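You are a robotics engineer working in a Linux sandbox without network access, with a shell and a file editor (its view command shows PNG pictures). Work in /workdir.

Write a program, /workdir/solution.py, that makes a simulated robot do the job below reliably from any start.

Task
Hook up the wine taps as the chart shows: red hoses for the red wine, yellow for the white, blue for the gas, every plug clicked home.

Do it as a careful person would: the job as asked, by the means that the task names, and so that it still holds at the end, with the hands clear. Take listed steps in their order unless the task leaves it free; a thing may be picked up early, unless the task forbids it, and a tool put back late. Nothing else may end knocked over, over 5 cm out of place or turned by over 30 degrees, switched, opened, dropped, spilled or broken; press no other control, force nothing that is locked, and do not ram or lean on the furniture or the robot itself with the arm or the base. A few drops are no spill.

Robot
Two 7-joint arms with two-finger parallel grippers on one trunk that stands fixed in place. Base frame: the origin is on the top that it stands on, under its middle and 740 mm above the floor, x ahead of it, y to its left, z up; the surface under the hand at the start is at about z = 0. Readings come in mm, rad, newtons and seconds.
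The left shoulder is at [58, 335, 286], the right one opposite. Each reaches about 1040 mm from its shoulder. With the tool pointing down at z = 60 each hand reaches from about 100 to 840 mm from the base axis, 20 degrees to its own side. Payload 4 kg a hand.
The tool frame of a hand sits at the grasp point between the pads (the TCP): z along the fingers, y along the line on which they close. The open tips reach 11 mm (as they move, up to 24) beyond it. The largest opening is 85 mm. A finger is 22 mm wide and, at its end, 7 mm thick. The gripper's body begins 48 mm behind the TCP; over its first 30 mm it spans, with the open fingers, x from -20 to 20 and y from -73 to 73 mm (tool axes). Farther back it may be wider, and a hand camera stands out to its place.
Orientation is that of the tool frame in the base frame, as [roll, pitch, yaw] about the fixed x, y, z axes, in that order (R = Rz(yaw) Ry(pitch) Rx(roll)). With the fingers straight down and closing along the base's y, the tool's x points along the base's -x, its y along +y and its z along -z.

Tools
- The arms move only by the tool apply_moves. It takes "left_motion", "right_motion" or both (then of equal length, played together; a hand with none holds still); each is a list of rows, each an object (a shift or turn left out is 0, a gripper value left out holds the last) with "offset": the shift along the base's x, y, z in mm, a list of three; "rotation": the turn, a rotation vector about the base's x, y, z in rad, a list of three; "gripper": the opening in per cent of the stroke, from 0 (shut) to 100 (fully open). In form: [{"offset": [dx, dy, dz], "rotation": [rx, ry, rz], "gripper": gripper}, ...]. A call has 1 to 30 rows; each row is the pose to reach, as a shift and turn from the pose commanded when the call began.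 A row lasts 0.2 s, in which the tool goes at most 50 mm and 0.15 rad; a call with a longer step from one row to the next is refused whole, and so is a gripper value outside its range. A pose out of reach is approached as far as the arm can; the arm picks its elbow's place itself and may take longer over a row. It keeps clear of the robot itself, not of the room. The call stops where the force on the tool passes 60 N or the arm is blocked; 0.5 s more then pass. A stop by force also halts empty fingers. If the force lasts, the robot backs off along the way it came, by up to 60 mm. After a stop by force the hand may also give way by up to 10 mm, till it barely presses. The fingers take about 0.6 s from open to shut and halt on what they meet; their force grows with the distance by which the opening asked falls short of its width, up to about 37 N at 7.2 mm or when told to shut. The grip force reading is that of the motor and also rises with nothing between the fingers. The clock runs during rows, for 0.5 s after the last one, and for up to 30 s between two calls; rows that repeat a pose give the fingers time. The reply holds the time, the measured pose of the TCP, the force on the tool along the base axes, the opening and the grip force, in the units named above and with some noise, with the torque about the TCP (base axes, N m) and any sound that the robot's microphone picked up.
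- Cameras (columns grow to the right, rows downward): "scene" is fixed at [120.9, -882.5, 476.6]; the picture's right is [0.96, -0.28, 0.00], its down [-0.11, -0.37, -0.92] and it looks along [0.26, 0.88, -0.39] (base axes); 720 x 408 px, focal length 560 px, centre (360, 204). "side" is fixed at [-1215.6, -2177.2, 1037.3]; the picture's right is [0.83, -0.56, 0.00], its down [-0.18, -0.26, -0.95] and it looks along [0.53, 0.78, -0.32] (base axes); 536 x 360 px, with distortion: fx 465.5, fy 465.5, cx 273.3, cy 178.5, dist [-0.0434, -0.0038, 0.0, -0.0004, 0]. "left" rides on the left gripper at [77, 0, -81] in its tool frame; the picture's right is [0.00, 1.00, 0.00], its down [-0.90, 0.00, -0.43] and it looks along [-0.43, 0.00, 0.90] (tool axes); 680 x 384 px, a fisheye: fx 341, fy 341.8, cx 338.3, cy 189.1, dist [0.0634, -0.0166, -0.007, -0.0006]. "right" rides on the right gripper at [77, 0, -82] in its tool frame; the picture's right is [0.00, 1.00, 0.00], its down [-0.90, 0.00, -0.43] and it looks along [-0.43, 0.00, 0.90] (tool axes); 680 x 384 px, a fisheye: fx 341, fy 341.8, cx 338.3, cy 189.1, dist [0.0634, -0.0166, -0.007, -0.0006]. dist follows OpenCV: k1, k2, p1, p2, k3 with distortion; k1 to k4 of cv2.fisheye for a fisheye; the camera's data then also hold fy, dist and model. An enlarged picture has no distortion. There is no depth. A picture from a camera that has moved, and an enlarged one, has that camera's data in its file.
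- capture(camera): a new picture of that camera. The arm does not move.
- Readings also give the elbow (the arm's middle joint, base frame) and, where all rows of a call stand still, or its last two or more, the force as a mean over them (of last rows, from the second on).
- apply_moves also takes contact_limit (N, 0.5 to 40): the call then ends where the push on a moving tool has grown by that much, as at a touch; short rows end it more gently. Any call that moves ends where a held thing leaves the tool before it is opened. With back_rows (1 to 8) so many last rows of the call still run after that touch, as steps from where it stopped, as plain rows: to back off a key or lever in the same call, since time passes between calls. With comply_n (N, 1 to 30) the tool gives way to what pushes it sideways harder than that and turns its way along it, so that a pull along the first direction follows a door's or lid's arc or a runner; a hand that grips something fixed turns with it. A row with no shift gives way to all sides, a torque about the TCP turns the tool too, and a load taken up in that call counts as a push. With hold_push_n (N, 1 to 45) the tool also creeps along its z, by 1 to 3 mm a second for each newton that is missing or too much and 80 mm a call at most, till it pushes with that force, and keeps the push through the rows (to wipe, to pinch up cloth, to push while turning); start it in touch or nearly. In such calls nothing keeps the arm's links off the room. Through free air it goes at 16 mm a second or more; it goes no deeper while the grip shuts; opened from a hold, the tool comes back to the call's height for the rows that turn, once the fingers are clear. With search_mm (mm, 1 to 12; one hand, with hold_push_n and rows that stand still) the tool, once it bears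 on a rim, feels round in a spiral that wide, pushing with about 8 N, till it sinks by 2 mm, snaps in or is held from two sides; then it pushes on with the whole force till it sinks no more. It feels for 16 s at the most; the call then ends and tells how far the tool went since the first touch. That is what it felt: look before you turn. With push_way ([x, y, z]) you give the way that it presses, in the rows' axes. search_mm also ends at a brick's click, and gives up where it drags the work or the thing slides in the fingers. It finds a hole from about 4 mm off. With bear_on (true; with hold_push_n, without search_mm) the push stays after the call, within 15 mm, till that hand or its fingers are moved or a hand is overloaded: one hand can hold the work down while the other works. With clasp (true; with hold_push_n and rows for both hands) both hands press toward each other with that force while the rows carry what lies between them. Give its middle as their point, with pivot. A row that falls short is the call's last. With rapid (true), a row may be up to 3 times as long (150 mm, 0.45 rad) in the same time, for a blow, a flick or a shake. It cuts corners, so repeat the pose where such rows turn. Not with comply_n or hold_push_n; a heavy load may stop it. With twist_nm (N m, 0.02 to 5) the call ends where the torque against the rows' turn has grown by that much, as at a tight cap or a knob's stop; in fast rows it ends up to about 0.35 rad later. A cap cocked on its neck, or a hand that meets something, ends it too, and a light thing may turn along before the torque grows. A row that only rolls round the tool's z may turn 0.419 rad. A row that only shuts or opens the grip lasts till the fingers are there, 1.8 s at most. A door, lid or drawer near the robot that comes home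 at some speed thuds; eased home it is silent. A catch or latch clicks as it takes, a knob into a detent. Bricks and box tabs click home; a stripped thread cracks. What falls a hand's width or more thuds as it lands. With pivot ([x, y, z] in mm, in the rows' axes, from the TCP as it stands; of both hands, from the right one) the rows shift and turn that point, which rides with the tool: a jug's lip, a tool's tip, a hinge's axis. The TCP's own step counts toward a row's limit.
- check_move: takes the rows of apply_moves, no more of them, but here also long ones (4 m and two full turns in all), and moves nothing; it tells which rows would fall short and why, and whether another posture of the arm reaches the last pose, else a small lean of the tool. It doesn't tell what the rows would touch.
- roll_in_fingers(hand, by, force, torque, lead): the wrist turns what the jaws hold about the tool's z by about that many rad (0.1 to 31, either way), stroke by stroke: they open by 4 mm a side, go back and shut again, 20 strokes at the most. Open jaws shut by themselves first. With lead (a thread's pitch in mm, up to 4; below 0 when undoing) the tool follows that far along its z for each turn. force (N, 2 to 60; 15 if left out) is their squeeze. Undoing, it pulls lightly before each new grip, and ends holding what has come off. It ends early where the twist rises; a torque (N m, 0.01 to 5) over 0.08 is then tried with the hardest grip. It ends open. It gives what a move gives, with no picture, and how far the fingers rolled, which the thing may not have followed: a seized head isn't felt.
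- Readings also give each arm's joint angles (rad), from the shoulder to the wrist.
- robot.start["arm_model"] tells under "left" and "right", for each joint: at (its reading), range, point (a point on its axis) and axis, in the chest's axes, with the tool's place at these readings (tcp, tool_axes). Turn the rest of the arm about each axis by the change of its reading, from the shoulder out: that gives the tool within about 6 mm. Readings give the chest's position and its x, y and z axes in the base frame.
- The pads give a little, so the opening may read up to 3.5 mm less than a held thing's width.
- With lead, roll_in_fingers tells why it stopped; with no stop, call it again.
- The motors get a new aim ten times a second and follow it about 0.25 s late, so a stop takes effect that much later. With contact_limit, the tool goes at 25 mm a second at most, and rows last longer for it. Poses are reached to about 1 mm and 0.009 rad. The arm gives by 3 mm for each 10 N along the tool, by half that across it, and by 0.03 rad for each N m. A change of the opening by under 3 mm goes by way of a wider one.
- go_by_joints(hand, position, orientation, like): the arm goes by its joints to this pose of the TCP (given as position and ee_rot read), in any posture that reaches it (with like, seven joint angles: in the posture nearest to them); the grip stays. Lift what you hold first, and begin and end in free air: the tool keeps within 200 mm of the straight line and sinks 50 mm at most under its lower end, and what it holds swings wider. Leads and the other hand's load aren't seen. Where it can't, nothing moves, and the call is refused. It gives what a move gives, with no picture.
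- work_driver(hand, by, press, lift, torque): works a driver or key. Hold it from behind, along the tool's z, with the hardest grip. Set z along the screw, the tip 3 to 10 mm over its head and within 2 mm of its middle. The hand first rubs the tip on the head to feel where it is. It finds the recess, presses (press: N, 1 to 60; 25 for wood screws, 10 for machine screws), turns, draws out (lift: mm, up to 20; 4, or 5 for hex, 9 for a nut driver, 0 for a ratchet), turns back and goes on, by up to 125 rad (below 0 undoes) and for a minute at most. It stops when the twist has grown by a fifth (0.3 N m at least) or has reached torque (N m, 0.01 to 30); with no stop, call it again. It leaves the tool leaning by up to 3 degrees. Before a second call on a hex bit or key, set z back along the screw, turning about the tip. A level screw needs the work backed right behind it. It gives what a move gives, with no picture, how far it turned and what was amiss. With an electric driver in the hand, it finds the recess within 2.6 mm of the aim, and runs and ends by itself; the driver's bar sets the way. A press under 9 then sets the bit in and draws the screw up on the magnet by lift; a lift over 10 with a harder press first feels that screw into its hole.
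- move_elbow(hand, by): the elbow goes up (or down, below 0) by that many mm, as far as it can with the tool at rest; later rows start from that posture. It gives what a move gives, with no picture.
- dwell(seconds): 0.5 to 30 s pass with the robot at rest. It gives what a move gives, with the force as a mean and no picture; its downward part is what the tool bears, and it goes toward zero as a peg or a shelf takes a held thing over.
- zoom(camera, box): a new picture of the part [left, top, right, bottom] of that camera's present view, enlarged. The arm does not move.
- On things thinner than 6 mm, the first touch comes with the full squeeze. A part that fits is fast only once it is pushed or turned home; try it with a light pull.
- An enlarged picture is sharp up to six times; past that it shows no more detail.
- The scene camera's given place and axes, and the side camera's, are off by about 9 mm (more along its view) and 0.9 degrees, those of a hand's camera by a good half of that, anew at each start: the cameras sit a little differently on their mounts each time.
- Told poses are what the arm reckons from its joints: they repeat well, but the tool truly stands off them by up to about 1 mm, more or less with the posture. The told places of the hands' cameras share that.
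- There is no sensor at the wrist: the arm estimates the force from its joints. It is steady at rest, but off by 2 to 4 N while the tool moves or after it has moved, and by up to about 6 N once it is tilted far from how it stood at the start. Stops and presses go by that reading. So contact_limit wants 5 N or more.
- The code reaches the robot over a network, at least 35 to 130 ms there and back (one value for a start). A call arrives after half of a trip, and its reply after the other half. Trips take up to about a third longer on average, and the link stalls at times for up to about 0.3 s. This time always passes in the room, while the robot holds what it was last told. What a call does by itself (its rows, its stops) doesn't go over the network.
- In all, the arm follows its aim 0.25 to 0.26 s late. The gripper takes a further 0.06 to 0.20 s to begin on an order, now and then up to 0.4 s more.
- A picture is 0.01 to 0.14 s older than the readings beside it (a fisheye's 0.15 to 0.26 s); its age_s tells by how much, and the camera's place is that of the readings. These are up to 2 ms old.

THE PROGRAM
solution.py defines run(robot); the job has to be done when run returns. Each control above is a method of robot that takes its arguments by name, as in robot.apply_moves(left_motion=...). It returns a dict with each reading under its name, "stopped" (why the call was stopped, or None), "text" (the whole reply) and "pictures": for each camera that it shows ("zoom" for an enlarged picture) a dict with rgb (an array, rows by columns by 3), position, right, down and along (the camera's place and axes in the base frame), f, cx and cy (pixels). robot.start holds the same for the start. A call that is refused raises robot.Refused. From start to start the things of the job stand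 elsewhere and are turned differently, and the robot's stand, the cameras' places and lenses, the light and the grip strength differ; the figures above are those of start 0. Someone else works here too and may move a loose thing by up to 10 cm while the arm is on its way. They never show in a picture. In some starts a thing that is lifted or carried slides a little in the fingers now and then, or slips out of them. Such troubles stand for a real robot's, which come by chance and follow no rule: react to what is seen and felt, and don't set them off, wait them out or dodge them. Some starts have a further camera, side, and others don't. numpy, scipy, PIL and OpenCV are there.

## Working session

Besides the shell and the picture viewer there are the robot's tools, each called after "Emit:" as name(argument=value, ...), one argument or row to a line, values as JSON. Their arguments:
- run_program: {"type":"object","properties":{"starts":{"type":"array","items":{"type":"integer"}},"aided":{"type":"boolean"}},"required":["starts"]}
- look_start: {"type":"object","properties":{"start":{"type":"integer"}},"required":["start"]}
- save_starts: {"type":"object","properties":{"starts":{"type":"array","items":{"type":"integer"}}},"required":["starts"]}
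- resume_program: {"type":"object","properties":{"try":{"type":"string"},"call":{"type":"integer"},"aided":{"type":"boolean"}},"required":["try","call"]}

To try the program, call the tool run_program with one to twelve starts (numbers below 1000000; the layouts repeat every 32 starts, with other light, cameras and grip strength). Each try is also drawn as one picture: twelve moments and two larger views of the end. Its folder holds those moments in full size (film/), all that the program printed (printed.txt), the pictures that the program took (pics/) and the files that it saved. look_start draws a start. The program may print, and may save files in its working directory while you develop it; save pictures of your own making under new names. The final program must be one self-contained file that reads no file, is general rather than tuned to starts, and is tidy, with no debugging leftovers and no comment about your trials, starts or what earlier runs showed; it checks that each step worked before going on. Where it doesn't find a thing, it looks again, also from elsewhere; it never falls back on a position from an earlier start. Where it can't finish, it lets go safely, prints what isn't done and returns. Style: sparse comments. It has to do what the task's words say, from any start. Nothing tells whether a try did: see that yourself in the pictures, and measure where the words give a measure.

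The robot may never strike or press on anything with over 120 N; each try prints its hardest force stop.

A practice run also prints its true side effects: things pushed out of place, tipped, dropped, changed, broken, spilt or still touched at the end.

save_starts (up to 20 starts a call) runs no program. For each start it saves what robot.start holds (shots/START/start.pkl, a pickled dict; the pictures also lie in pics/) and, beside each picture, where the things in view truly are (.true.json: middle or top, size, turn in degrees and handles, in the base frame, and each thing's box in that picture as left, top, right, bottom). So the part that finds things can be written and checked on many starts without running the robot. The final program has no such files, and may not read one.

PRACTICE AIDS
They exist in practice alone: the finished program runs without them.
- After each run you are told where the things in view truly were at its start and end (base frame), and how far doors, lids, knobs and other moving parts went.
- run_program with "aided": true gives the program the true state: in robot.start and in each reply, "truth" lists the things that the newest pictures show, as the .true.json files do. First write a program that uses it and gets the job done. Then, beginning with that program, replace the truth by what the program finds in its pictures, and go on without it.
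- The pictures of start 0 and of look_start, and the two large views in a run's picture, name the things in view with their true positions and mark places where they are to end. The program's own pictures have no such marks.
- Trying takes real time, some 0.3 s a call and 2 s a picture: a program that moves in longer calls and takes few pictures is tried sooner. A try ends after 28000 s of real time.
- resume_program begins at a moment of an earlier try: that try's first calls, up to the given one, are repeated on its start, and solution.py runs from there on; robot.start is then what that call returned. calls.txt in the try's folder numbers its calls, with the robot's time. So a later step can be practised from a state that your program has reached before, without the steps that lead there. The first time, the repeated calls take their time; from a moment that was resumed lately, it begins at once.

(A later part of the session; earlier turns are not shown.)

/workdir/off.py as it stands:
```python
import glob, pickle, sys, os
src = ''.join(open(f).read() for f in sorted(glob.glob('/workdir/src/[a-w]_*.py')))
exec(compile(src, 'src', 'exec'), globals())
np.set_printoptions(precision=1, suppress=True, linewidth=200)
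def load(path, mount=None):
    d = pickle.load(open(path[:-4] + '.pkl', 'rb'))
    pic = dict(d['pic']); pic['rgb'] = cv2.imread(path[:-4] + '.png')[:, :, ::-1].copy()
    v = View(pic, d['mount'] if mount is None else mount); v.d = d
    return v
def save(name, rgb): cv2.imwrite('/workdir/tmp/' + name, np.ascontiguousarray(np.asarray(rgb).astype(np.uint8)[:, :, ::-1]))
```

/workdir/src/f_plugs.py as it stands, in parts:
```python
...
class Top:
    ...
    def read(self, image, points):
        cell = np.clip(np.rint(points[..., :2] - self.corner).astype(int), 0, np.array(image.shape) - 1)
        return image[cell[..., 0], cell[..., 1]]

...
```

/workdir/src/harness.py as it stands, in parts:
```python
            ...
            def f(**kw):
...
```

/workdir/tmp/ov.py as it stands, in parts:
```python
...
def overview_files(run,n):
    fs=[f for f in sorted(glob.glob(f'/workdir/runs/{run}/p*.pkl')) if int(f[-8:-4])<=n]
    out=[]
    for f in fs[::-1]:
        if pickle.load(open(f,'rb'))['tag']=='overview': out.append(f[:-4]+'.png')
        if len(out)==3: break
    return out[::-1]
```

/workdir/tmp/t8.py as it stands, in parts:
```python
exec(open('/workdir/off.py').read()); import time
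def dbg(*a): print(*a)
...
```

View /workdir/tmp/m.png

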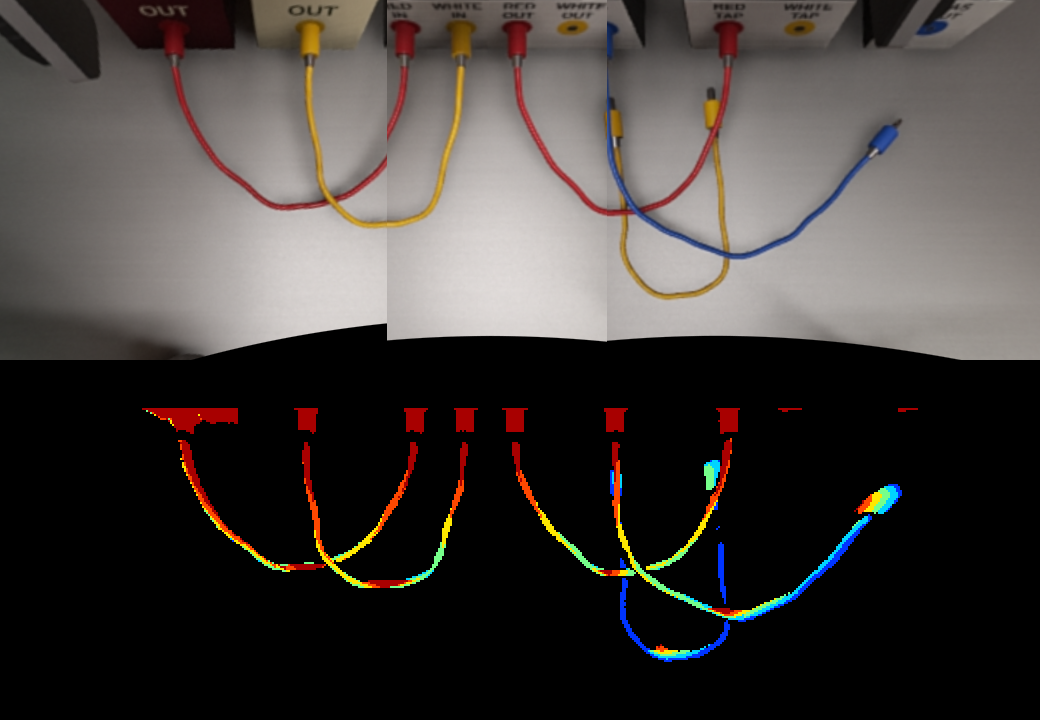

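```bash
cd /workdir && for s in 9 12; do echo == $s; grep -E "SHIFT|CONNECT|SETBACK|CAUGHT|heard: [^s]|False|proud|REFUSED|stopped \(" runs/011_start$s/log.txt | cut -c1-140; done; grep -E "\[(376|447|619)\]" runs/011_start8/log.txt | cut -c1-170
```

```text
== 9
  [45] CONNECT blue [ 241.8 -136.1    8.4] 6
  [107] SHIFT blue [ 229.  -309.3    8.4] [ 203.8 -288. ] [-36. -12.   2.]
  [113] SETBACK no arm reaches
  [122] SHIFT blue [ 229.5 -309.4    8.4] [ 185.9 -280.2] [12. 36.  2.]
  [144] CONNECT blue [ 249.  -273.9    8.4] 9
  [179] CONNECT yellow [292.5 230.9   8.4] 1
  [215] CONNECT yellow [308.2 104.8   8.4] 3
  [252] CONNECT red [277.5 -32.    8.4] 7
  [286] CONNECT red [286.2 -11.9   8.4] 4
  [308] pushed [-2.3 -1.6  1.7] False
  [326] SHIFT red [326.  412.    8.4] [189.1 414.5] [-60. -36.   2.]
  [333] SETBACK no arm reaches
  [342] SHIFT red [321.4 312.2   8.4] [284.5 315.2] [-36.   0.   2.]
  [364] SHIFT red [290.  308.6   8.4] [256.7 312.3] [-12.  24.   2.]
  [386] SHIFT red [280.7 333.7   8.4] [247.5 335.4] [-12.  24.   2.]
  [408] SHIFT red [293.9 407.8   8.4] [121.8 441.4] [-96. -84.   2.]
  [414] SETBACK no arm reaches
  [423] SHIFT red [273.1 359.2   8.4] [219.7 355.3] [-36.   0.   2.]
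  [429] SETBACK no arm reaches
  [438] SHIFT yellow [266.8 -89.5   8.4] [ 194.6 -235.8] [   0. -132.    2.]
  [457] t=754.6 go_by_joints stops so far: 1 | stopped (left hand): the arm was blocked (hand on the robot's body); the commanded pose is no
  [457] SETBACK stopped (left hand): the arm was blocked (hand on the robot's body); the commanded pose is now the measured one
  [460] t=757.3 go_by_joints stops so far: 2 | stopped (left hand): the arm was blocked (hand on the robot's body); the commanded pose is no
  [460] SETBACK stopped (left hand): the arm was blocked (hand on the robot's body); the commanded pose is now the measured one
  [463] t=760.2 go_by_joints stops so far: 3 | stopped (left hand): the arm was blocked (hand on the robot's body); the commanded pose is no
  [463] SETBACK stopped (left hand): the arm was blocked (hand on the robot's body); the commanded pose is now the measured one
  [466] t=763.0 go_by_joints stops so far: 4 | stopped (left hand): the arm was blocked (hand on the robot's body); the commanded pose is no
  [466] SETBACK stopped (left hand): the arm was blocked (hand on the robot's body); the commanded pose is now the measured one
  [469] t=765.6 go_by_joints stops so far: 5 | stopped (left hand): the arm was blocked (hand on the robot's body); the commanded pose is no
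  [469] SETBACK stopped (left hand): the arm was blocked (hand on the robot's body); the commanded pose is now the measured one
  [472] t=768.4 go_by_joints stops so far: 6 | stopped (left hand): the arm was blocked (hand on the robot's body); the commanded pose is no
  [472] SETBACK stopped (left hand): the arm was blocked (hand on the robot's body); the commanded pose is now the measured one
  [483] SHIFT yellow [ 236.2 -212.5    8.4] [ 202.1 -307.3] [ -36. -120.    2.]
  [508] CONNECT yellow [ 202.4 -326.1    8.4] 5
  [542] CONNECT yellow [ 262.  -272.7    8.4] 8
  [566] pushed [-1.4 -1.1  0.2] False
  [572] pushed [-3.2 -1.   1.8] False
  [593] SHIFT red [272.6 357.8   8.4] [225.  354.4] [-36.   0.   2.]
  [600] SETBACK no arm reaches
  [609] SHIFT red [294.4 408.3   8.4] [117.4 437.2] [-96. -84.   2.]
  [615] SETBACK no arm reaches
  [624] SHIFT red [293.6 408.5   8.4] [119.2 437.7] [-96. -84.   2.]
  [630] SETBACK no arm reaches
  [639] SHIFT red [273.4 359.    8.4] [208.3 354.9] [-36.   0.   2.]
  [645] SETBACK no arm reaches
  [654] SHIFT red [293.7 407.9   8.4] [121.7 439.7] [-96. -84.   2.]
  [660] SETBACK no arm reaches
  [669] SHIFT red [273.1 358.8   8.4] [187.7 353.2] [-36.   0.   2.]
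  [675] SETBACK no arm reaches
  [684] SHIFT red [273.2 358.8   8.4] [235.2 356.3] [ -0.  -59.7   2. ]
  [708] SHIFT red [273.5 293.4   8.4] [245.1 296. ] [ 0. 24.  2.]
  [730] SHIFT red [274.9 321.5   8.4] [216.5 318.1] [-36.   0.   2.]
  [736] SETBACK no arm reaches
  [745] SHIFT red [275.6 321.8   8.4] [194.8 318.1] [-36.   0.   2.]
  [751] SETBACK no arm reaches
  [760] SHIFT red [292.4 406.9   8.4] [107.3 391. ] [-84. -24.   2.]
  [766] SETBACK no arm reaches
  [775] SHIFT red [275.5 321.2   8.4] [180.6 317.1] [-36.   0.   2.]
  [781] SETBACK no arm reaches
  [790] SHIFT red [292.4 406.8   8.4] [109.4 397.8] [-84. -24.   2.]
  [796] SETBACK no arm reaches
  [805] SHIFT red [275.3 321.4   8.4] [167.  316.1] [-36. -36.   2.]
  [811] SETBACK no arm reaches
  [820] SHIFT red [292.4 406.8   8.4] [109.3 396.8] [-84. -24.   2.]
  [826] SETBACK no arm reaches
  [835] SHIFT red [275.9 321.7   8.4] [152.5 317.1] [-48. -12.   2.]
  [841] SETBACK no arm reaches
  [850] SHIFT red [292.5 406.9   8.4] [109.8 395.9] [-84. -24.   2.]
  [856] SETBACK no arm reaches
== 12
  [39] CONNECT yellow [313.5 112.7   8.4] 1
  [78] SHIFT yellow [356.2 -17.6   8.4] [328.7 -10.4] [ 0. 12.  2.]
  [101] CONNECT yellow [365.1 -11.    8.4] 3
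  [134] CONNECT red [322.4 155.5   8.4] 2
  [170] CONNECT red [321.2 205.7   8.4] 0
  [209] CONNECT yellow [ 293.7 -115.4    8.4] 5
  [258] pushed [-4.9  1.6  1.3] False
  [264] pushed [-5.1  2.1  2. ] False
  [282] SHIFT yellow [ 328.3 -287.8    8.4] [ 298.2 -266.3] [12. 24.  2.]
  [304] CONNECT yellow [ 357.8 -263.1    8.4] 8
  [340] SHIFT blue [ 359.  -499.2    8.4] [ 329.3 -501.7] [-24.  -24.3   2. ]
  [366] SHIFT blue [ 336.  -525.9    8.4] [ 288.  -524.3] [-24.  -35.8   2. ]
  [367] t=571.5 go_by_joints stops so far: 1, the hardest at 60 N | stopped (right hand): the force on the tool passed its limit at 60 N (th
  [367] SETBACK stopped (right hand): the force on the tool passed its limit at 60 N (the readings are from after the stop); the commanded p
  [376] SHIFT red [372.1 -45.8   8.4] [235.4 -42.7] [-60. -36.   2.]
  [402] CONNECT red [310.9 -68.7   8.4] 4
  [437] SHIFT red [ 377.  -196.     8.4] [ 348.8 -192.2] [-12.3 -25.2   2. ]
  [459] CONNECT red [ 367.5 -223.9    8.4] 7
  [496] SHIFT blue [ 333.1 -331.     8.4] [ 255.3 -340. ] [-48. -36.   2.]
  [514] CAUGHT
  [517] CAUGHT
  [520] CAUGHT
  [533] SHIFT blue [ 284.2 -369.6    8.4] [ 235.8 -372. ] [-48.    0.4   2. ]
  [539] SETBACK no arm reaches
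  [548] SHIFT blue [ 333.8 -523.9    8.4] [ 294.5 -524.7] [-24. -36.   2.]
  [571] SHIFT blue [ 309.3 -557.5    8.4] [ 239.  -559.3] [-24. -36.   2.]
  [572] t=908.4 go_by_joints stops so far: 2, the hardest at 60 N | stopped (right hand): the force on the tool passed its limit at 60 N (th
  [572] SETBACK stopped (right hand): the force on the tool passed its limit at 60 N (the readings are from after the stop); the commanded p
  [581] SHIFT blue [ 285.8 -372.4    8.4] [ 227.6 -378.2] [-36.    0.4   2. ]
  [588] SETBACK no arm reaches
  [597] SHIFT blue [ 308.8 -556.1    8.4] [ 203.  -554.6] [-36. -36.   2.]
  [623] SHIFT blue [ 271.3 -388.8    8.4] [ 139.  -426.5] [-72.  24.   2.]
  [630] SETBACK no arm reaches
  [639] SHIFT blue [ 274.5 -581.8    8.4] [ 123.3 -562.4] [-60. -36.   2.]
  [663] SHIFT blue [ 218.6 -610.6    8.4] [ 173.3 -613.3] [-12.   23.9   2. ]
  [664] t=1131.2 go_by_joints stops so far: 3, the hardest at 68 N | stopped (right hand): the force on the tool passed its limit at 68 N (t
  [664] SETBACK stopped (right hand): the force on the tool passed its limit at 68 N (the readings are from after the stop); the commanded p
  [673] SHIFT blue [ 220.  -611.2    8.4] [ 162. -614.] [-12.   23.9   2. ]
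  [674] t=1169.0 go_by_joints stops so far: 4, the hardest at 68 N | stopped (right hand): the force on the tool passed its limit at 63 N (t
  [674] SETBACK stopped (right hand): the force on the tool passed its limit at 63 N (the readings are from after the stop); the commanded p
  [683] SHIFT blue [ 219.  -610.9    8.4] [ 159.4 -614.4] [-24.   23.8   2. ]
  [684] t=1209.2 go_by_joints stops so far: 5, the hardest at 68 N | stopped (right hand): the arm was blocked (hand on something outside); 
  [684] SETBACK stopped (right hand): the arm was blocked (hand on something outside); the commanded pose is now the measured one
  [693] SHIFT blue [ 219.  -611.3    8.4] [ 117.4 -612.6] [ -24. -120.    2.]
  [694] t=1240.8 go_by_joints stops so far: 6, the hardest at 68 N | stopped (right hand): the force on the tool passed its limit at 67 N (t
  [694] SETBACK stopped (right hand): the force on the tool passed its limit at 67 N (the readings are from after the stop); the commanded p
  [703] SHIFT blue [ 219.3 -611.5    8.4] [ 183.4 -611.3] [-12.   23.9   2. ]
  [704] t=1278.6 go_by_joints stops so far: 7, the hardest at 68 N | stopped (right hand): the arm was blocked (hand on something outside); 
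  [704] SETBACK stopped (right hand): the arm was blocked (hand on something outside); the commanded pose is now the measured one
  [713] SHIFT blue [ 220.  -610.8    8.4] [ 182.1 -611.1] [-12.   23.9   2. ]
  [714] t=1315.1 go_by_joints stops so far: 8, the hardest at 68 N | stopped (right hand): the force on the tool passed its limit at 60 N (t
  [714] SETBACK stopped (right hand): the force on the tool passed its limit at 60 N (the readings are from after the stop); the commanded p
  [724] SHIFT blue [ 219.  -611.3    8.4] [ 133.6 -614.3] [-24. -36.   2.]
  [725] t=1347.2 go_by_joints stops so far: 9, the hardest at 68 N | stopped (right hand): the force on the tool passed its limit at 64 N (t
  [725] SETBACK stopped (right hand): the force on the tool passed its limit at 64 N (the readings are from after the stop); the commanded p
  [734] SHIFT blue [ 220.  -611.2    8.4] [ 187.7 -611.7] [-12.  24.   2.]
  [756] SHIFT blue [ 207.  -586.     8.4] [ 177.3 -587.3] [ -0. -48.   2.]
  [757] t=1443.2 go_by_joints stops so far: 10, the hardest at 68 N | stopped (right hand): the force on the tool passed its limit at 68 N (
  [757] SETBACK stopped (right hand): the force on the tool passed its limit at 68 N (the readings are from after the stop); the commanded p
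  [758] t=1448.2 go_by_joints stops so far: 11, the hardest at 68 N | stopped (right hand): the force on the tool passed its limit at 68 N (
  [758] SETBACK stopped (right hand): the force on the tool passed its limit at 68 N (the readings are from after the stop); the commanded p
  [759] t=1451.1 go_by_joints stops so far: 12, the hardest at 68 N | stopped (right hand): the arm was blocked (hand on something outside);
  [759] SETBACK stopped (right hand): the arm was blocked (hand on something outside); the commanded pose is now the measured one
  [761] t=1455.1 go_by_joints stops so far: 14, the hardest at 68 N | stopped (right hand): the arm was blocked (hand on something outside);
  [761] SETBACK stopped (right hand): the arm was blocked (hand on something outside); the commanded pose is now the measured one
  [763] t=1459.2 go_by_joints stops so far: 16, the hardest at 68 N | stopped (right hand): the arm was blocked (hand on something outside);
  [763] SETBACK stopped (right hand): the arm was blocked (hand on something outside); the commanded pose is now the measured one
  [764] t=1461.7 go_by_joints stops so far: 17, the hardest at 68 N | stopped (right hand): the arm was blocked (hand on something outside);
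  [764] SETBACK stopped (right hand): the arm was blocked (hand on something outside); the commanded pose is now the measured one
  [766] t=1465.7 go_by_joints stops so far: 19, the hardest at 68 N | stopped (right hand): the arm was blocked (hand on something outside);
  [766] SETBACK stopped (right hand): the arm was blocked (hand on something outside); the commanded pose is now the measured one
  [768] t=1469.8 go_by_joints stops so far: 21, the hardest at 68 N | stopped (right hand): the arm was blocked (hand on something outside);
  [768] SETBACK stopped (right hand): the arm was blocked (hand on something outside); the commanded pose is now the measured one
  [769] t=1472.3 go_by_joints stops so far: 22, the hardest at 68 N | stopped (right hand): the arm was blocked (hand on something outside);
  [769] SETBACK stopped (right hand): the arm was blocked (hand on something outside); the commanded pose is now the measured one
  [770] t=1474.4 go_by_joints stops so far: 23, the hardest at 68 N | stopped (right hand): the force on the tool passed its limit at 67 N (
<run_path>.Setback: stopped (right hand): the force on the tool passed its limit at 67 N (the readings are from after the stop); the command
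  [376] red [372. 199.]5 [355. 286.]5 [343. 360.]5 [336. 461.]6 0-1:5,370* 2-3:4,370*
  [376] choice r [372. 199.] 7 112 0
  [376] choice r [355. 286.] 4 35 440
  [376] choice r [343. 360.] 2 50 232
  [376] choice r [336. 461.] 0 45 680
  [376] SHIFT red [355.4 286.5   8.4] [215.6 268.4] [-48. -48.   2.]
  [447] red [262. 210.]32 [220. 276.]25 [343. 362.]6 [336. 462.]7 2-3:4,370*
  [447] choice r [262. 210.] 7 114 484
  [447] choice r [220. 276.] 4 39 40
  [447] choice r [343. 362.] 2 35 348
  [447] choice r [336. 462.] 0 30 64
  [447] SHIFT red [336.5 462.2   8.4] [185.6 442. ] [-72. -60.   2.]
  [619] red [400. 106.]0 [397. 119.]46 [267. 402.]-27 [301. 552.]-2 0-1:6,375* 2-3:4,365*
  [619] choice r [397. 119.] 7 -289 412
  [619] SETBACK no plug that could go in next was found
```

```bash
cd /workdir && for s in 10 14 15; do echo == $s; grep -E "SETBACK|CAUGHT|heard: [^s]|False|proud|REFUSED|stopped \(" runs/011_start$s/log.txt | cut -c1-140; grep -c SHIFT runs/011_start$s/log.txt; done; grep -h "inspect " runs/011_start{4,5,10,14,15}/log.txt | awk '{printf "%s:%s/%s/%s  ", $3,$4,$5,$6; if (NR%10==0) print ""}'
```

```text
== 10
  [449] t=658.3 apply_moves heard: thud
  [637] proud 0
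9
== 14
  [554] t=837.8 apply_moves heard: thud
  [745] CAUGHT
  [748] CAUGHT
  [751] CAUGHT
  [844] t=1300.7 apply_moves heard: thud
  [894] proud 0
20
== 15
  [174] SETBACK no arm reaches
  [323] t=498.8 apply_moves heard: thud
  [409] pushed [-5.2  0.4  1.4] False
  [414] pushed [-5.9 -0.1  2.3] False
  [421] pushed [-5.1 -0.2  1.4] False
  [424] SETBACK the plug did not click home
  [443] proud 0
  [472] pushed [-3.4 -0.2  2.2] False
  [645] proud 0
7
6:-5.8/0.56/0.79  7:-5.9/0.52/0.8  8:-5.9/0.54/0.67  9:-4.5/0.5/0.8  2:-6.1/0.51/0.79  3:-6.1/0.56/0.79  4:-6.2/0.59/0.79  5:-6.1/0.18/1.0  0:-5.4/0.52/0.79  1:-4.5/0.6/0.52  
0:-6.1/0.54/0.83  1:-6.1/0.59/0.0  2:-5.3/0.54/0.78  3:-5.5/0.49/0.69  4:-5.1/0.56/0.79  5:-5.5/0.55/0.7  6:-5.3/0.45/0.78  7:-5.1/0.56/0.81  8:-5.0/0.51/0.79  9:-4.6/0.52/0.79  
7:-6.1/0.55/0.8  8:-6.1/0.54/0.77  9:-5.3/0.54/0.81  3:-6.4/0.5/0.28  4:-6.3/0.56/0.82  5:-6.5/0.52/0.71  6:-6.2/0.52/0.77  0:-6.4/0.61/0.76  1:-6.7/0.54/0.0  2:-5.6/0.5/0.74  
0:-5.4/0.62/0.73  1:-6.0/0.61/0.0  2:-5.2/0.51/0.81  3:-5.5/0.6/0.67  4:-5.2/0.54/0.79  5:-5.5/0.55/0.8  6:-5.4/0.44/0.78  7:-5.3/0.52/0.77  8:-5.1/0.57/0.73  9:-4.5/0.45/0.79  
6:-4.1/0.51/0.8  7:-4.2/0.28/1.0  8:-4.9/0.18/1.0  9:-3.4/0.44/0.79  2:-5.1/0.54/0.81  3:-5.2/0.54/0.5  4:-5.4/0.18/1.0  5:-5.1/0.18/1.0  0:-6.8/0.61/0.74  1:-1.2/0.95/0.0  
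5:-2.8/0.54/0.64  6:-2.9/0.52/0.81  7:-2.9/0.5/0.79  8:-3.3/0.52/0.72  9:-2.2/0.52/0.81  2:-2.2/0.59/0.79  3:-2.6/0.56/0.66  4:-2.5/0.56/0.78  0:-2.8/0.61/0.77  1:-2.2/0.57/0.54  
```

```bash
cd /workdir && grep -E "^\[(36[3-8]|57[0-3]|66[2-5]|75[6-9])\]" runs/011_start12/calls_full.txt | cut -c1-420; echo; grep -E "^\[(45[2-8]|47[0-6])\]" runs/011_start9/calls_full.txt | cut -c1-330;  grep -E "check_move" runs/011_start9/log.txt | cut -c1-170 | head -20
```

```text
[363] t=557.0 capture right  
[364] t=559.6 apply_moves right  p=[304.8, 198.8, 284.6] rpy=[3.14, -0.227, -3.14] F=[-0.4, -0.2, 0.2] w=85.2 g=0.1 q=[0.946, 0.812, -0.25, 0.747, -0.026, 1.696, 2.012] 
[365] t=560.6 dwell None  
[366] t=560.6 capture right  
[367] t=571.5 go_by_joints right  p=[469.1, -289.4, 318.1] rpy=[3.049, 0.021, -0.873] F=[-0.4, 1.4, 0.8] w=85.2 g=0.1 q=[0.009, 0.321, -0.159, 1.443, 0.079, 1.471, -1.044] stops so far: 1, the hardest at 60 N | stopped (right hand): the force on the tool passed its limit at 60 N (the readings are from after the stop); the commanded pose is now the measured one
[368] t=584.2 go_by_joints right  p=[264.9, -275.4, 285.0] rpy=[-3.14, -0.227, 2.967] F=[0.5, 0.4, -0.6] w=85.2 g=0.1 q=[-0.044, -0.028, -0.188, 1.988, -0.075, 1.396, 2.845] stops so far: 1, the hardest at 60 N
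[570] t=898.8 dwell None  stops so far: 1, the hardest at 60 N
[571] t=898.8 capture right  
[572] t=908.4 go_by_joints right  p=[462.0, -257.3, 300.3] rpy=[3.009, 0.222, -0.515] F=[-0.1, 1.9, -1.9] w=84.8 g=0.1 q=[0.051, 0.45, -0.164, 1.339, 0.026, 1.613, -0.71] stops so far: 2, the hardest at 60 N | stopped (right hand): the force on the tool passed its limit at 60 N (the readings are from after the stop); the commanded pose is now the measured one
[573] t=920.1 go_by_joints right  p=[265.6, -275.1, 284.9] rpy=[-3.136, -0.225, 2.962] F=[-1.9, -0.2, 0.1] w=84.8 g=0.0 q=[0.038, -0.03, -0.113, 1.991, -0.072, 1.395, 2.831] stops so far: 2, the hardest at 60 N
[662] t=1114.4 dwell None  stops so far: 2, the hardest at 60 N
[663] t=1114.4 capture right  
[664] t=1131.2 go_by_joints right  p=[452.7, -247.1, 299.7] rpy=[3.023, 0.25, -0.66] F=[-0.8, 1.5, -0.5] w=84.8 g=0.0 q=[0.073, 0.429, -0.096, 1.372, -0.059, 1.599, -0.805] stops so far: 3, the hardest at 68 N | stopped (right hand): the force on the tool passed its limit at 68 N (the readings are from after the stop); the commanded pose is now the measured one
[665] t=1142.3 go_by_joints right  p=[266.0, -275.5, 285.2] rpy=[-3.14, -0.225, 2.967] F=[-1.2, 0.9, -0.4] w=84.8 g=0.1 q=[0.01, -0.028, -0.136, 1.99, -0.073, 1.396, 2.841] stops so far: 3, the hardest at 68 N
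[756] t=1431.0 capture right  
[757] t=1443.2 go_by_joints right  p=[445.7, -306.1, 325.7] rpy=[3.037, 0.204, -0.689] F=[0.4, 1.8, -0.9] w=84.8 g=0.0 q=[-0.108, 0.363, -0.192, 1.384, 0.003, 1.62, -0.756] stops so far: 10, the hardest at 68 N | stopped (right hand): the force on the tool passed its limit at 68 N (the readings are from after the stop); the commanded pose is now the measured one
[758] t=1448.2 go_by_joints right  p=[440.9, -334.4, 307.8] rpy=[-2.927, 0.089, 0.37] F=[-0.9, -2.5, -3.5] w=84.8 g=0.1 q=[-0.162, 0.312, -0.038, 1.506, -0.134, 1.503, 0.504] stops so far: 11, the hardest at 68 N | stopped (right hand): the force on the tool passed its limit at 68 N (the readings are from after the stop); the commanded pose is now the measured one
[759] t=1451.1 go_by_joints right  p=[433.8, -335.2, 314.2] rpy=[-2.902, 0.143, 0.431] F=[-3.2, 3.6, -0.8] w=85.2 g=0.1 q=[-0.112, 0.339, 0.019, 1.459, -0.133, 1.592, 0.557] stops so far: 12, the hardest at 68 N | stopped (right hand): the arm was blocked (hand on something outside); the commanded pose is now the measured one

[452] t=747.1 apply_moves left  p=[194.6, -368.1, 26.2] rpy=[-3.14, 0.002, -1.405] F=[-0.6, 0.7, 1.3] w=23.1 g=0.1 q=[1.375, 1.29, -0.019, 0.496, 0.019, 1.356, 0.019] 
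[453] t=750.1 apply_moves left contact_limit=8 p=[189.5, -367.4, 85.3] rpy=[-3.14, 0.0, -1.405] F=[0.4, -1.0, -2.0] w=23.1 g=0.1 q=[1.382, 1.232, -0.021, 0.438, 0.021, 1.473, 0.014] 
[454] t=751.2 apply_moves left  p=[175.1, -364.7, 118.5] rpy=[-3.14, 0.0, -1.405] F=[0.5, 0.5, 0.1] w=23.1 g=0.0 q=[1.401, 1.189, -0.021, 0.429, 0.021, 1.524, -0.005] left hand out of reach, approached as far as the arm can: row 2 (row 2: the arm would meet the robot's body; short by 34.0 mm and 0.0 rad)
[455] t=752.6 apply_moves left  p=[178.0, -363.5, 117.4] rpy=[-3.138, 0.002, -1.4] F=[2.1, -1.4, -1.9] w=84.0 g=0.0 q=[1.398, 1.187, -0.019, 0.436, 0.023, 1.52, -0.007] 
[456] t=753.5 apply_moves left  p=[178.1, -363.3, 117.9] rpy=[-3.137, 0.004, -1.398] F=[1.5, -1.2, -1.0] w=84.0 g=0.1 q=[1.398, 1.189, -0.019, 0.433, 0.023, 1.524, -0.009] left hand out of reach, approached as far as the arm can: row 1 (row 1: the arm would meet the robot's body; short by 14.0 mm and 0.105 rad)
[457] t=754.6 go_by_joints left  p=[178.2, -364.1, 118.2] rpy=[-3.14, 0.005, -1.403] F=[0.6, -0.9, 0.3] w=84.8 g=0.1 q=[1.398, 1.196, -0.021, 0.415, 0.021, 1.534, -0.002] stops so far: 1 | stopped (left hand): the arm was blocked (hand on the robot's body); the commanded pose is now the measured one
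[458] t=755.5 apply_moves left  p=[178.1, -363.8, 118.9] rpy=[-3.138, 0.005, -1.402] F=[2.2, -1.3, -2.2] w=84.3 g=0.0 q=[1.398, 1.194, -0.021, 0.415, 0.023, 1.536, -0.003] left hand out of reach, approached as far as the arm can: row 1 (row 1: the arm would meet the robot's body; short by 32.0 mm and 0.0 rad) | stops so far: 1
[470] t=766.4 apply_moves left  p=[179.0, -363.4, 124.3] rpy=[-3.135, 0.009, -1.41] F=[0.4, 0.5, -1.8] w=84.3 g=0.1 q=[1.398, 1.199, -0.019, 0.389, 0.024, 1.562, 0.003] left hand out of reach, approached as far as the arm can: row 1 (row 1: the arm would meet the robot's body; short by 32.0 mm and 0.0 rad) | stops so far: 5
[471] t=767.2 apply_moves left  p=[178.8, -363.4, 124.3] rpy=[-3.135, 0.009, -1.41] F=[0.9, 0.3, -1.3] w=84.3 g=0.1 q=[1.398, 1.199, -0.019, 0.389, 0.024, 1.564, 0.003] left hand out of reach, approached as far as the arm can: row 1 (row 1: the arm would meet the robot's body; short by 17.0 mm and 0.105 rad) | stops so far: 5
[472] t=768.4 go_by_joints left  p=[178.8, -363.4, 125.5] rpy=[-3.136, 0.008, -1.41] F=[0.9, -0.6, 0.7] w=84.8 g=0.1 q=[1.398, 1.201, -0.021, 0.38, 0.023, 1.571, 0.005] stops so far: 6 | stopped (left hand): the arm was blocked (hand on the robot's body); the commanded pose is now the measured one
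[473] t=769.2 apply_moves left  p=[178.8, -363.0, 125.7] rpy=[-3.136, 0.012, -1.409] F=[0.7, -1.2, -0.3] w=84.8 g=0.1 q=[1.398, 1.203, -0.019, 0.374, 0.024, 1.576, 0.003] left hand out of reach, approached as far as the arm can: row 1 (row 1: the arm would meet the robot's body; short by 32.0 mm and 0.0 rad) | stops so far: 6
[474] t=770.1 apply_moves left  p=[179.0, -363.2, 126.0] rpy=[-3.134, 0.01, -1.41] F=[1.4, 0.1, -0.9] w=84.3 g=0.0 q=[1.4, 1.201, -0.019, 0.379, 0.024, 1.573, 0.003] left hand out of reach, approached as far as the arm can: row 1 (row 1: the arm would meet the robot's body; short by 15.0 mm and 0.105 rad) | stops so far: 6
[475] t=776.8 go_by_joints left  p=[253.9, -200.1, 284.9] rpy=[3.138, -0.23, -3.136] F=[-0.4, 0.2, -1.0] w=84.8 g=0.0 q=[1.105, 0.724, -0.002, 0.894, -0.204, 1.628, 2.03] stops so far: 6
[476] t=777.9 dwell None  stops so far: 6
  [109] t=158.4 check_move left hand would fall short: row 5, 6 (row 5: the arm would meet the robot's body; short by 24.0 mm and 0.367 rad; no clear posture
  [111] t=160.8 check_move left hand would fall short: row 5, 6 (row 5: the arm would meet the other arm; short by 30.0 mm and 0.454 rad; no clear posture re
  [113] t=163.0 check_move left hand would fall short: row 5, 6 (row 5: the arm would meet the robot's body; short by 9.0 mm and 0.14 rad; no clear posture r
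  [329] t=517.6 check_move right hand would fall short: row 1, 2, 3, 4, 5, 6 (row 1: the arm would meet the other arm; short by 117.0 mm and 0.0 rad; no clea
  [331] t=519.2 check_move right hand would fall short: row 1, 2, 3, 4, 5, 6 (row 1: the arm would meet the other arm; short by 107.0 mm and 0.0 rad; no clea
  [333] t=522.5 check_move right hand would fall short: row 1, 2, 3, 4, 5, 6 (row 1: the arm would meet the other arm; short by 107.0 mm and 0.0 rad; no clea
  [410] t=676.3 check_move right hand would fall short: row 1, 2, 3, 4, 5, 6 (row 1: the arm would meet the other arm; short by 158.0 mm and 0.0 rad; no clea
  [412] t=677.9 check_move right hand would fall short: row 1, 2, 3, 4, 5, 6 (row 1: the arm would meet the other arm; short by 138.0 mm and 0.0 rad; no clea
  [414] t=680.7 check_move right hand would fall short: row 1, 2, 3, 4, 5, 6 (row 1: the arm would meet the other arm; short by 158.0 mm and 0.0 rad; no clea
  [425] t=701.1 check_move right hand would fall short: row 5, 6 (row 5: the arm would meet the robot's body; short by 32.0 mm and 0.07 rad; no clear posture
  [427] t=702.7 check_move right hand would fall short: row 1, 2, 3, 4, 5, 6 (row 1: the arm would meet the other arm; short by 17.0 mm and 0.0 rad; no clear
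  [429] t=705.0 check_move right hand would fall short: row 5, 6 (row 5: the arm would meet the robot's body; short by 32.0 mm and 0.07 rad; no clear posture
  [596] t=1000.8 check_move right hand would fall short: row 5, 6 (row 5: the arm would meet the robot's body; short by 27.0 mm and 0.052 rad; no clear postur
  [598] t=1002.2 check_move right hand would fall short: row 1, 2, 3, 4, 5, 6 (row 1: the arm would meet the other arm; short by 8.0 mm and 0.0 rad; no clear 
  [600] t=1004.5 check_move right hand would fall short: row 5, 6 (row 5: the arm would meet the robot's body; short by 27.0 mm and 0.052 rad; no clear postur
  [611] t=1047.4 check_move right hand would fall short: row 1, 2, 3, 4, 5, 6 (row 1: the arm would meet the other arm; short by 141.0 mm and 0.0 rad; no clea
  [613] t=1049.0 check_move right hand would fall short: row 1, 2, 3, 4, 5, 6 (row 1: the arm would meet the other arm; short by 145.0 mm and 0.0 rad; no clea
  [615] t=1051.7 check_move right hand would fall short: row 1, 2, 3, 4, 5, 6 (row 1: the arm would meet the other arm; short by 141.0 mm and 0.0 rad; no clea
  [626] t=1101.3 check_move right hand would fall short: row 1, 2, 3, 4, 5, 6 (row 1: the arm would meet the other arm; short by 141.0 mm and 0.0 rad; no clea
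  [628] t=1103.0 check_move right hand would fall short: row 1, 2, 3, 4, 5, 6 (row 1: the arm would meet the other arm; short by 145.0 mm and 0.0 rad; no clea
```

View /workdir/runs/011_start12/film.png

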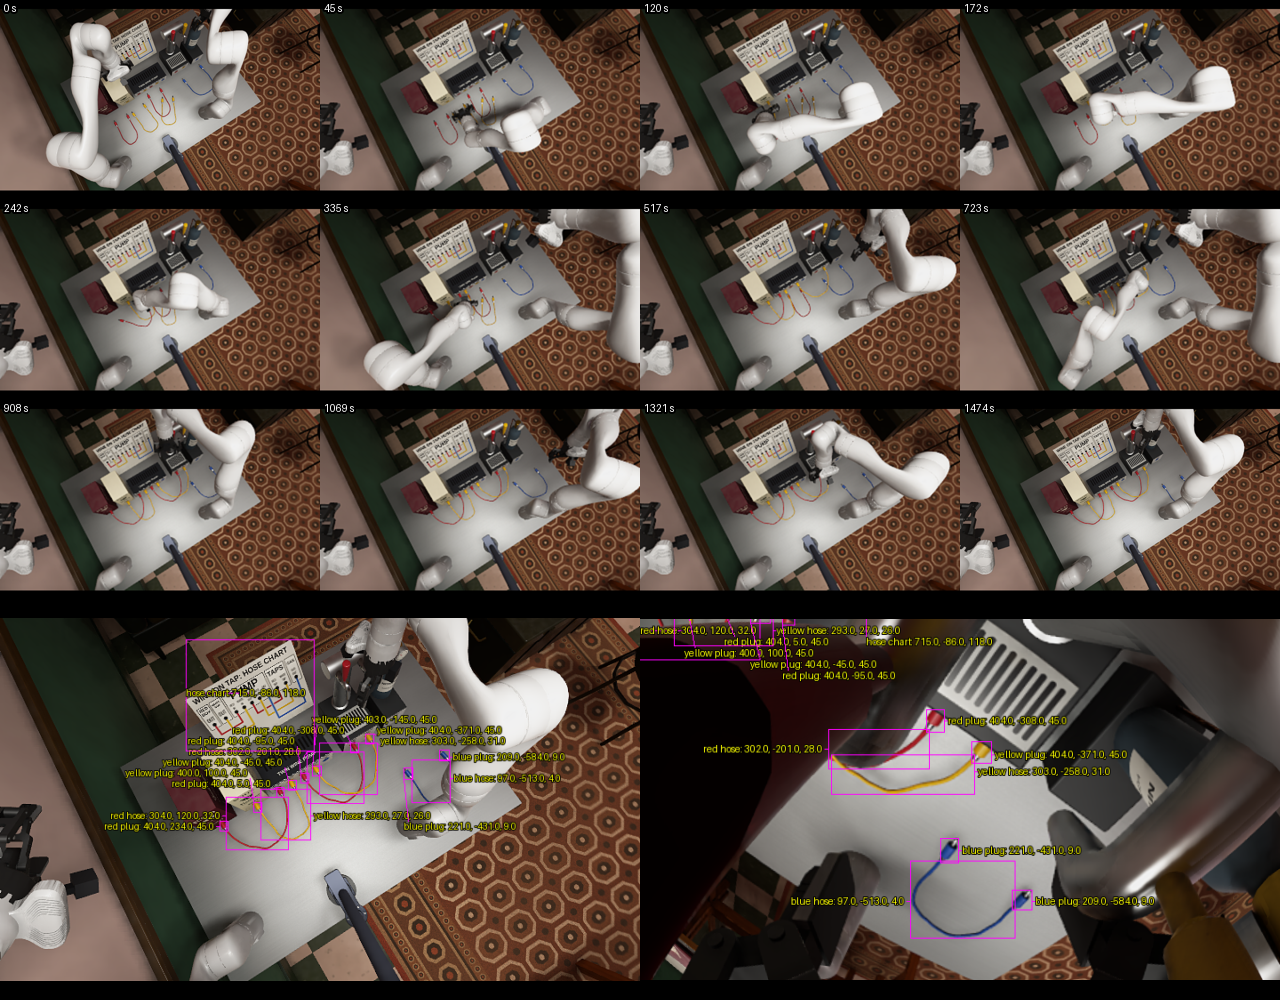

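```bash
cd /workdir && cat > tmp/t10.py <<'EOF'
exec(open('/workdir/off.py').read())
import re
rows=[]
def tagged(run):
    return [(int(f[-8:-4]),pickle.load(open(f,'rb'))['tag']) for f in sorted(glob.glob(f'runs/{run}/p*.pkl'))]
for run,n in [('011_start4',87),('011_start4',148),('011_start12',258),('011_start15',409),('011_start15',472),('011_start9',566)]:
    T=[(k,t) for k,t in tagged(run) if k<n]
    a=[k for k,t in T if t=='connect'][-1]; b=[k for k,t in T if t=='insert'][-1]
    later=[k for k,t in tagged(run) if k>n and t=='insert' and k<n+6]
    ims=[]
    for k in [a,b]+(later[:1] or [b]):
        v=load(f'runs/{run}/p{k:04d}.png'); im=cv2.resize(v.rgb,(300,300)); cv2.putText(im,f'{run[4:]} {k}',(5,15),0,0.5,(0,255,0)); ims.append(im)
    rows.append(np.hstack(ims))
save('m.png',np.vstack([np.hstack(rows[i:i+2]) for i in (0,2,4)]))
EOF
timeout 100 python3 tmp/t10.py
```

```text
(no output)
```

View /workdir/tmp/m.png

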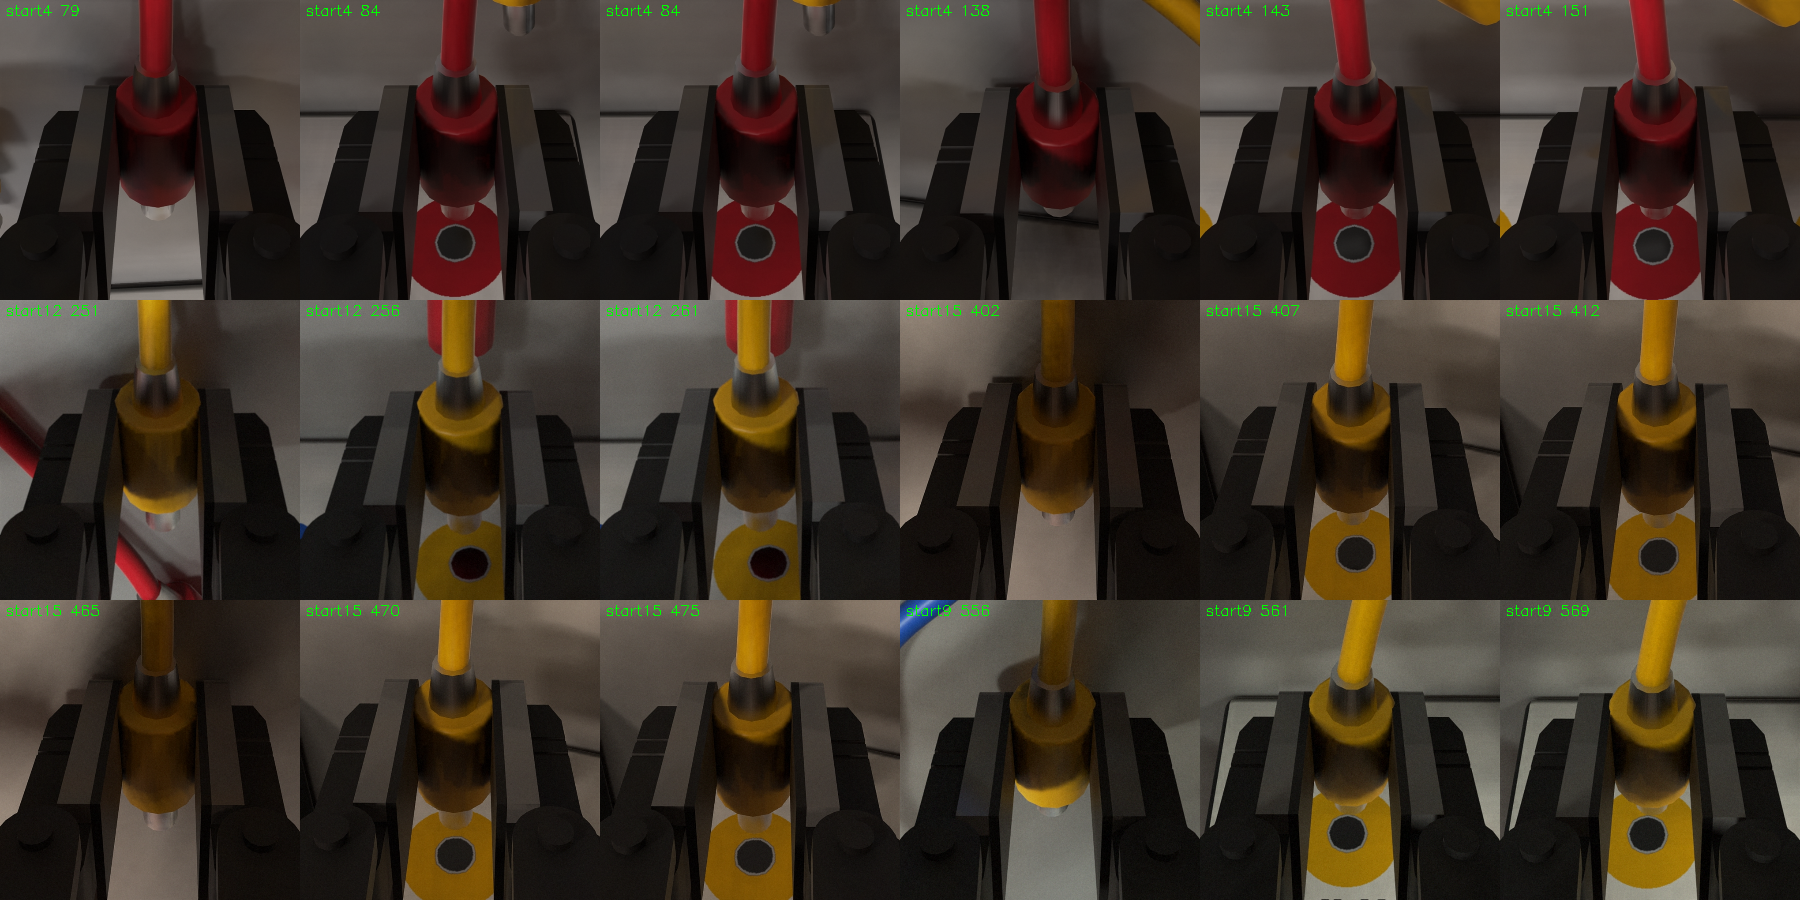

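```bash
cd /workdir && cat > tmp/t11.py <<'EOF'
exec(open('/workdir/off.py').read())
import re
for run in sorted(glob.glob(sys.argv[1])):
    log=open(run+'/log.txt').read()
    pushes=[(int(a),b,c) for a,b,c in re.findall(r'\[(\d+)\] pushed (\[.*?\]) (\w+)',log)]
    ways=[(int(a),b) for a,b in re.findall(r'\[(\d+)\] way (\w+ -?\d+ -?\d+)',log)]
    fits=[(int(a),b) for a,b in re.findall(r'\[(\d+)\] fit .*\] (\S+ \S+ \S+)\n',log)]
    P=[(int(f[-8:-4]),pickle.load(open(f,'rb'))) for f in sorted(glob.glob(run+'/p*.pkl'))]
    for n,off,ok in pushes:
        k,d=[(k,d) for k,d in P if k<n and d['tag']=='insert'][-1]
        k0,d0=[(k,d) for k,d in P if k<n and d['tag']=='connect'][-1]
        def near(d):
            T=[t for t in d['truth'] if 'plug' in t['name']]
            return min(T,key=lambda t:np.linalg.norm(np.array(t['middle'])-d['pose'][0]-15*d['pose'][1][:,2]))
        t,t0=near(d),near(d0)
        if n==pushes[0][0] and run.endswith('4'): print(t)
        m=np.array(t['middle']); s=min(d['sockets'],key=lambda s:abs(s[1][1]-m[1]))
        print(run[-7:],n,[w for a,w in ways if a<n][-1],'| fit',[w for a,w in fits if a<n][-1],'| tilt',t0.get('tilt'),t.get('tilt'),'yaw',t.get('turn',t.get('yaw')),'rel',m-s[1],off,ok)
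EOF
timeout 100 python3 tmp/t11.py 'runs/011_*' | cut -c1-260 | awk 'NR<3 || /False/ || NR%3==0'
```

```text
Traceback (most recent call last):
  File "/workdir/tmp/t11.py", line 15, in <module>
    t,t0=near(d),near(d0)
         ~~~~^^^
  File "/workdir/tmp/t11.py", line 14, in near
    return min(T,key=lambda t:np.linalg.norm(np.array(t['middle'])-d['pose'][0]-15*d['pose'][1][:,2]))
  File "/workdir/tmp/t11.py", line 14, in <lambda>
    return min(T,key=lambda t:np.linalg.norm(np.array(t['middle'])-d['pose'][0]-15*d['pose'][1][:,2]))
                                                      ~^^^^^^^^^^
KeyError: 'middle'
```

```bash
cd /workdir && python3 -c "
import pickle
print(pickle.load(open('runs/011_start4/p0143.pkl','rb'))['truth'])"
```

```text
[{'name': 'red hose', 'centre': [142.0, 219.0, 4.0], 'corners': [[238.0, 253.0, 8.0], [83.0, 259.0, 3.0], [84.0, 191.0, 3.0], [221.0, 154.0, 8.0]], 'top_z': 8.0}, {'name': 'red plug', 'centre': [261.0, 249.0, 9.0], 'size': [17.0, 17.0, 50.0], 'yaw': -100.0, 'tilt': 90, 'foot_top_z': [0.0, 17.0]}, {'name': 'red plug', 'centre': [244.0, 151.0, 9.0], 'size': [17.0, 17.0, 50.0], 'yaw': -100.0, 'tilt': 90, 'foot_top_z': [0.0, 17.0]}, {'name': 'yellow hose', 'centre': [253.0, -32.0, 8.0], 'corners': [[343.0, 13.0, 8.0], [263.0, 70.0, 9.0], [192.0, -60.0, 8.0], [254.0, -100.0, 15.0]], 'top_z': 15.0}, {'name': 'yellow plug', 'centre': [276.0, 89.0, 9.0], 'size': [17.0, 17.0, 50.0], 'yaw': -33.0, 'tilt': 90, 'foot_top_z': [-1.0, 18.0]}, {'name': 'yellow plug', 'centre': [356.0, 32.0, 9.0], 'size': [17.0, 17.0, 50.0], 'yaw': -34.0, 'tilt': 90, 'foot_top_z': [-1.0, 18.0]}, {'name': 'red hose', 'centre': [289.0, -108.0, 27.0], 'corners': [[381.0, -208.0, 45.0], [350.0, 6.0, 47.0], [264.0, -38.0, 25.0], [280.0, -178.0, 22.0]], 'top_z':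 47.0}, {'name': 'red plug', 'centre': [373.0, 5.0, 46.0], 'size': [17.0, 17.0, 50.0], 'yaw': -89.0, 'tilt': 88, 'foot_top_z': [36.0, 56.0]}, {'name': 'red plug', 'centre': [404.0, -208.0, 45.0], 'size': [17.0, 17.0, 50.0], 'yaw': -90.0, 'tilt': 90, 'foot_top_z': [36.0, 54.0]}, {'name': 'yellow hose', 'centre': [232.0, -155.0, 4.0], 'corners': [[326.0, -195.0, 8.0], [316.0, -96.0, 8.0], [171.0, -128.0, 3.0], [181.0, -201.0, 3.0]], 'top_z': 8.0}, {'name': 'yellow plug', 'centre': [339.0, -94.0, 9.0], 'size': [17.0, 17.0, 50.0], 'yaw': -84.0, 'tilt': 90, 'foot_top_z': [0.0, 17.0]}, {'name': 'yellow plug', 'centre': [349.0, -193.0, 9.0], 'size': [17.0, 17.0, 50.0], 'yaw': -85.0, 'tilt': 90, 'foot_top_z': [0.0, 17.0]}, {'name': 'blue hose', 'centre': [202.0, -377.0, 4.0], 'corners': [[313.0, -437.0, 8.0], [272.0, -272.0, 8.0], [148.0, -323.0, 3.0], [161.0, -438.0, 3.0]], 'top_z': 8.0}, {'name': 'blue plug', 'centre': [294.0, -266.0, 9.0], 'size': [17.0, 17.0, 50.0], 'yaw': -76.0, 'tilt': 90, 'foot_top_z': [0.0, 17.0]}, {'name': 'blue plug', 'centre': [336.0, -431.0, 9.0], 'size': [17.0, 17.0, 50.0], 'yaw': -76.0, 'tilt': 90, 'foot_top_z': [0.0, 17.0]}, {'name': 'white wine box', 'centre': [490.0, 213.0, 110.0], 'size': [100.0, 165.0, 220.0], 'yaw': -92.0, 'tilt': 0, 'foot_top_z': [0.0, 220.0]}]
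```

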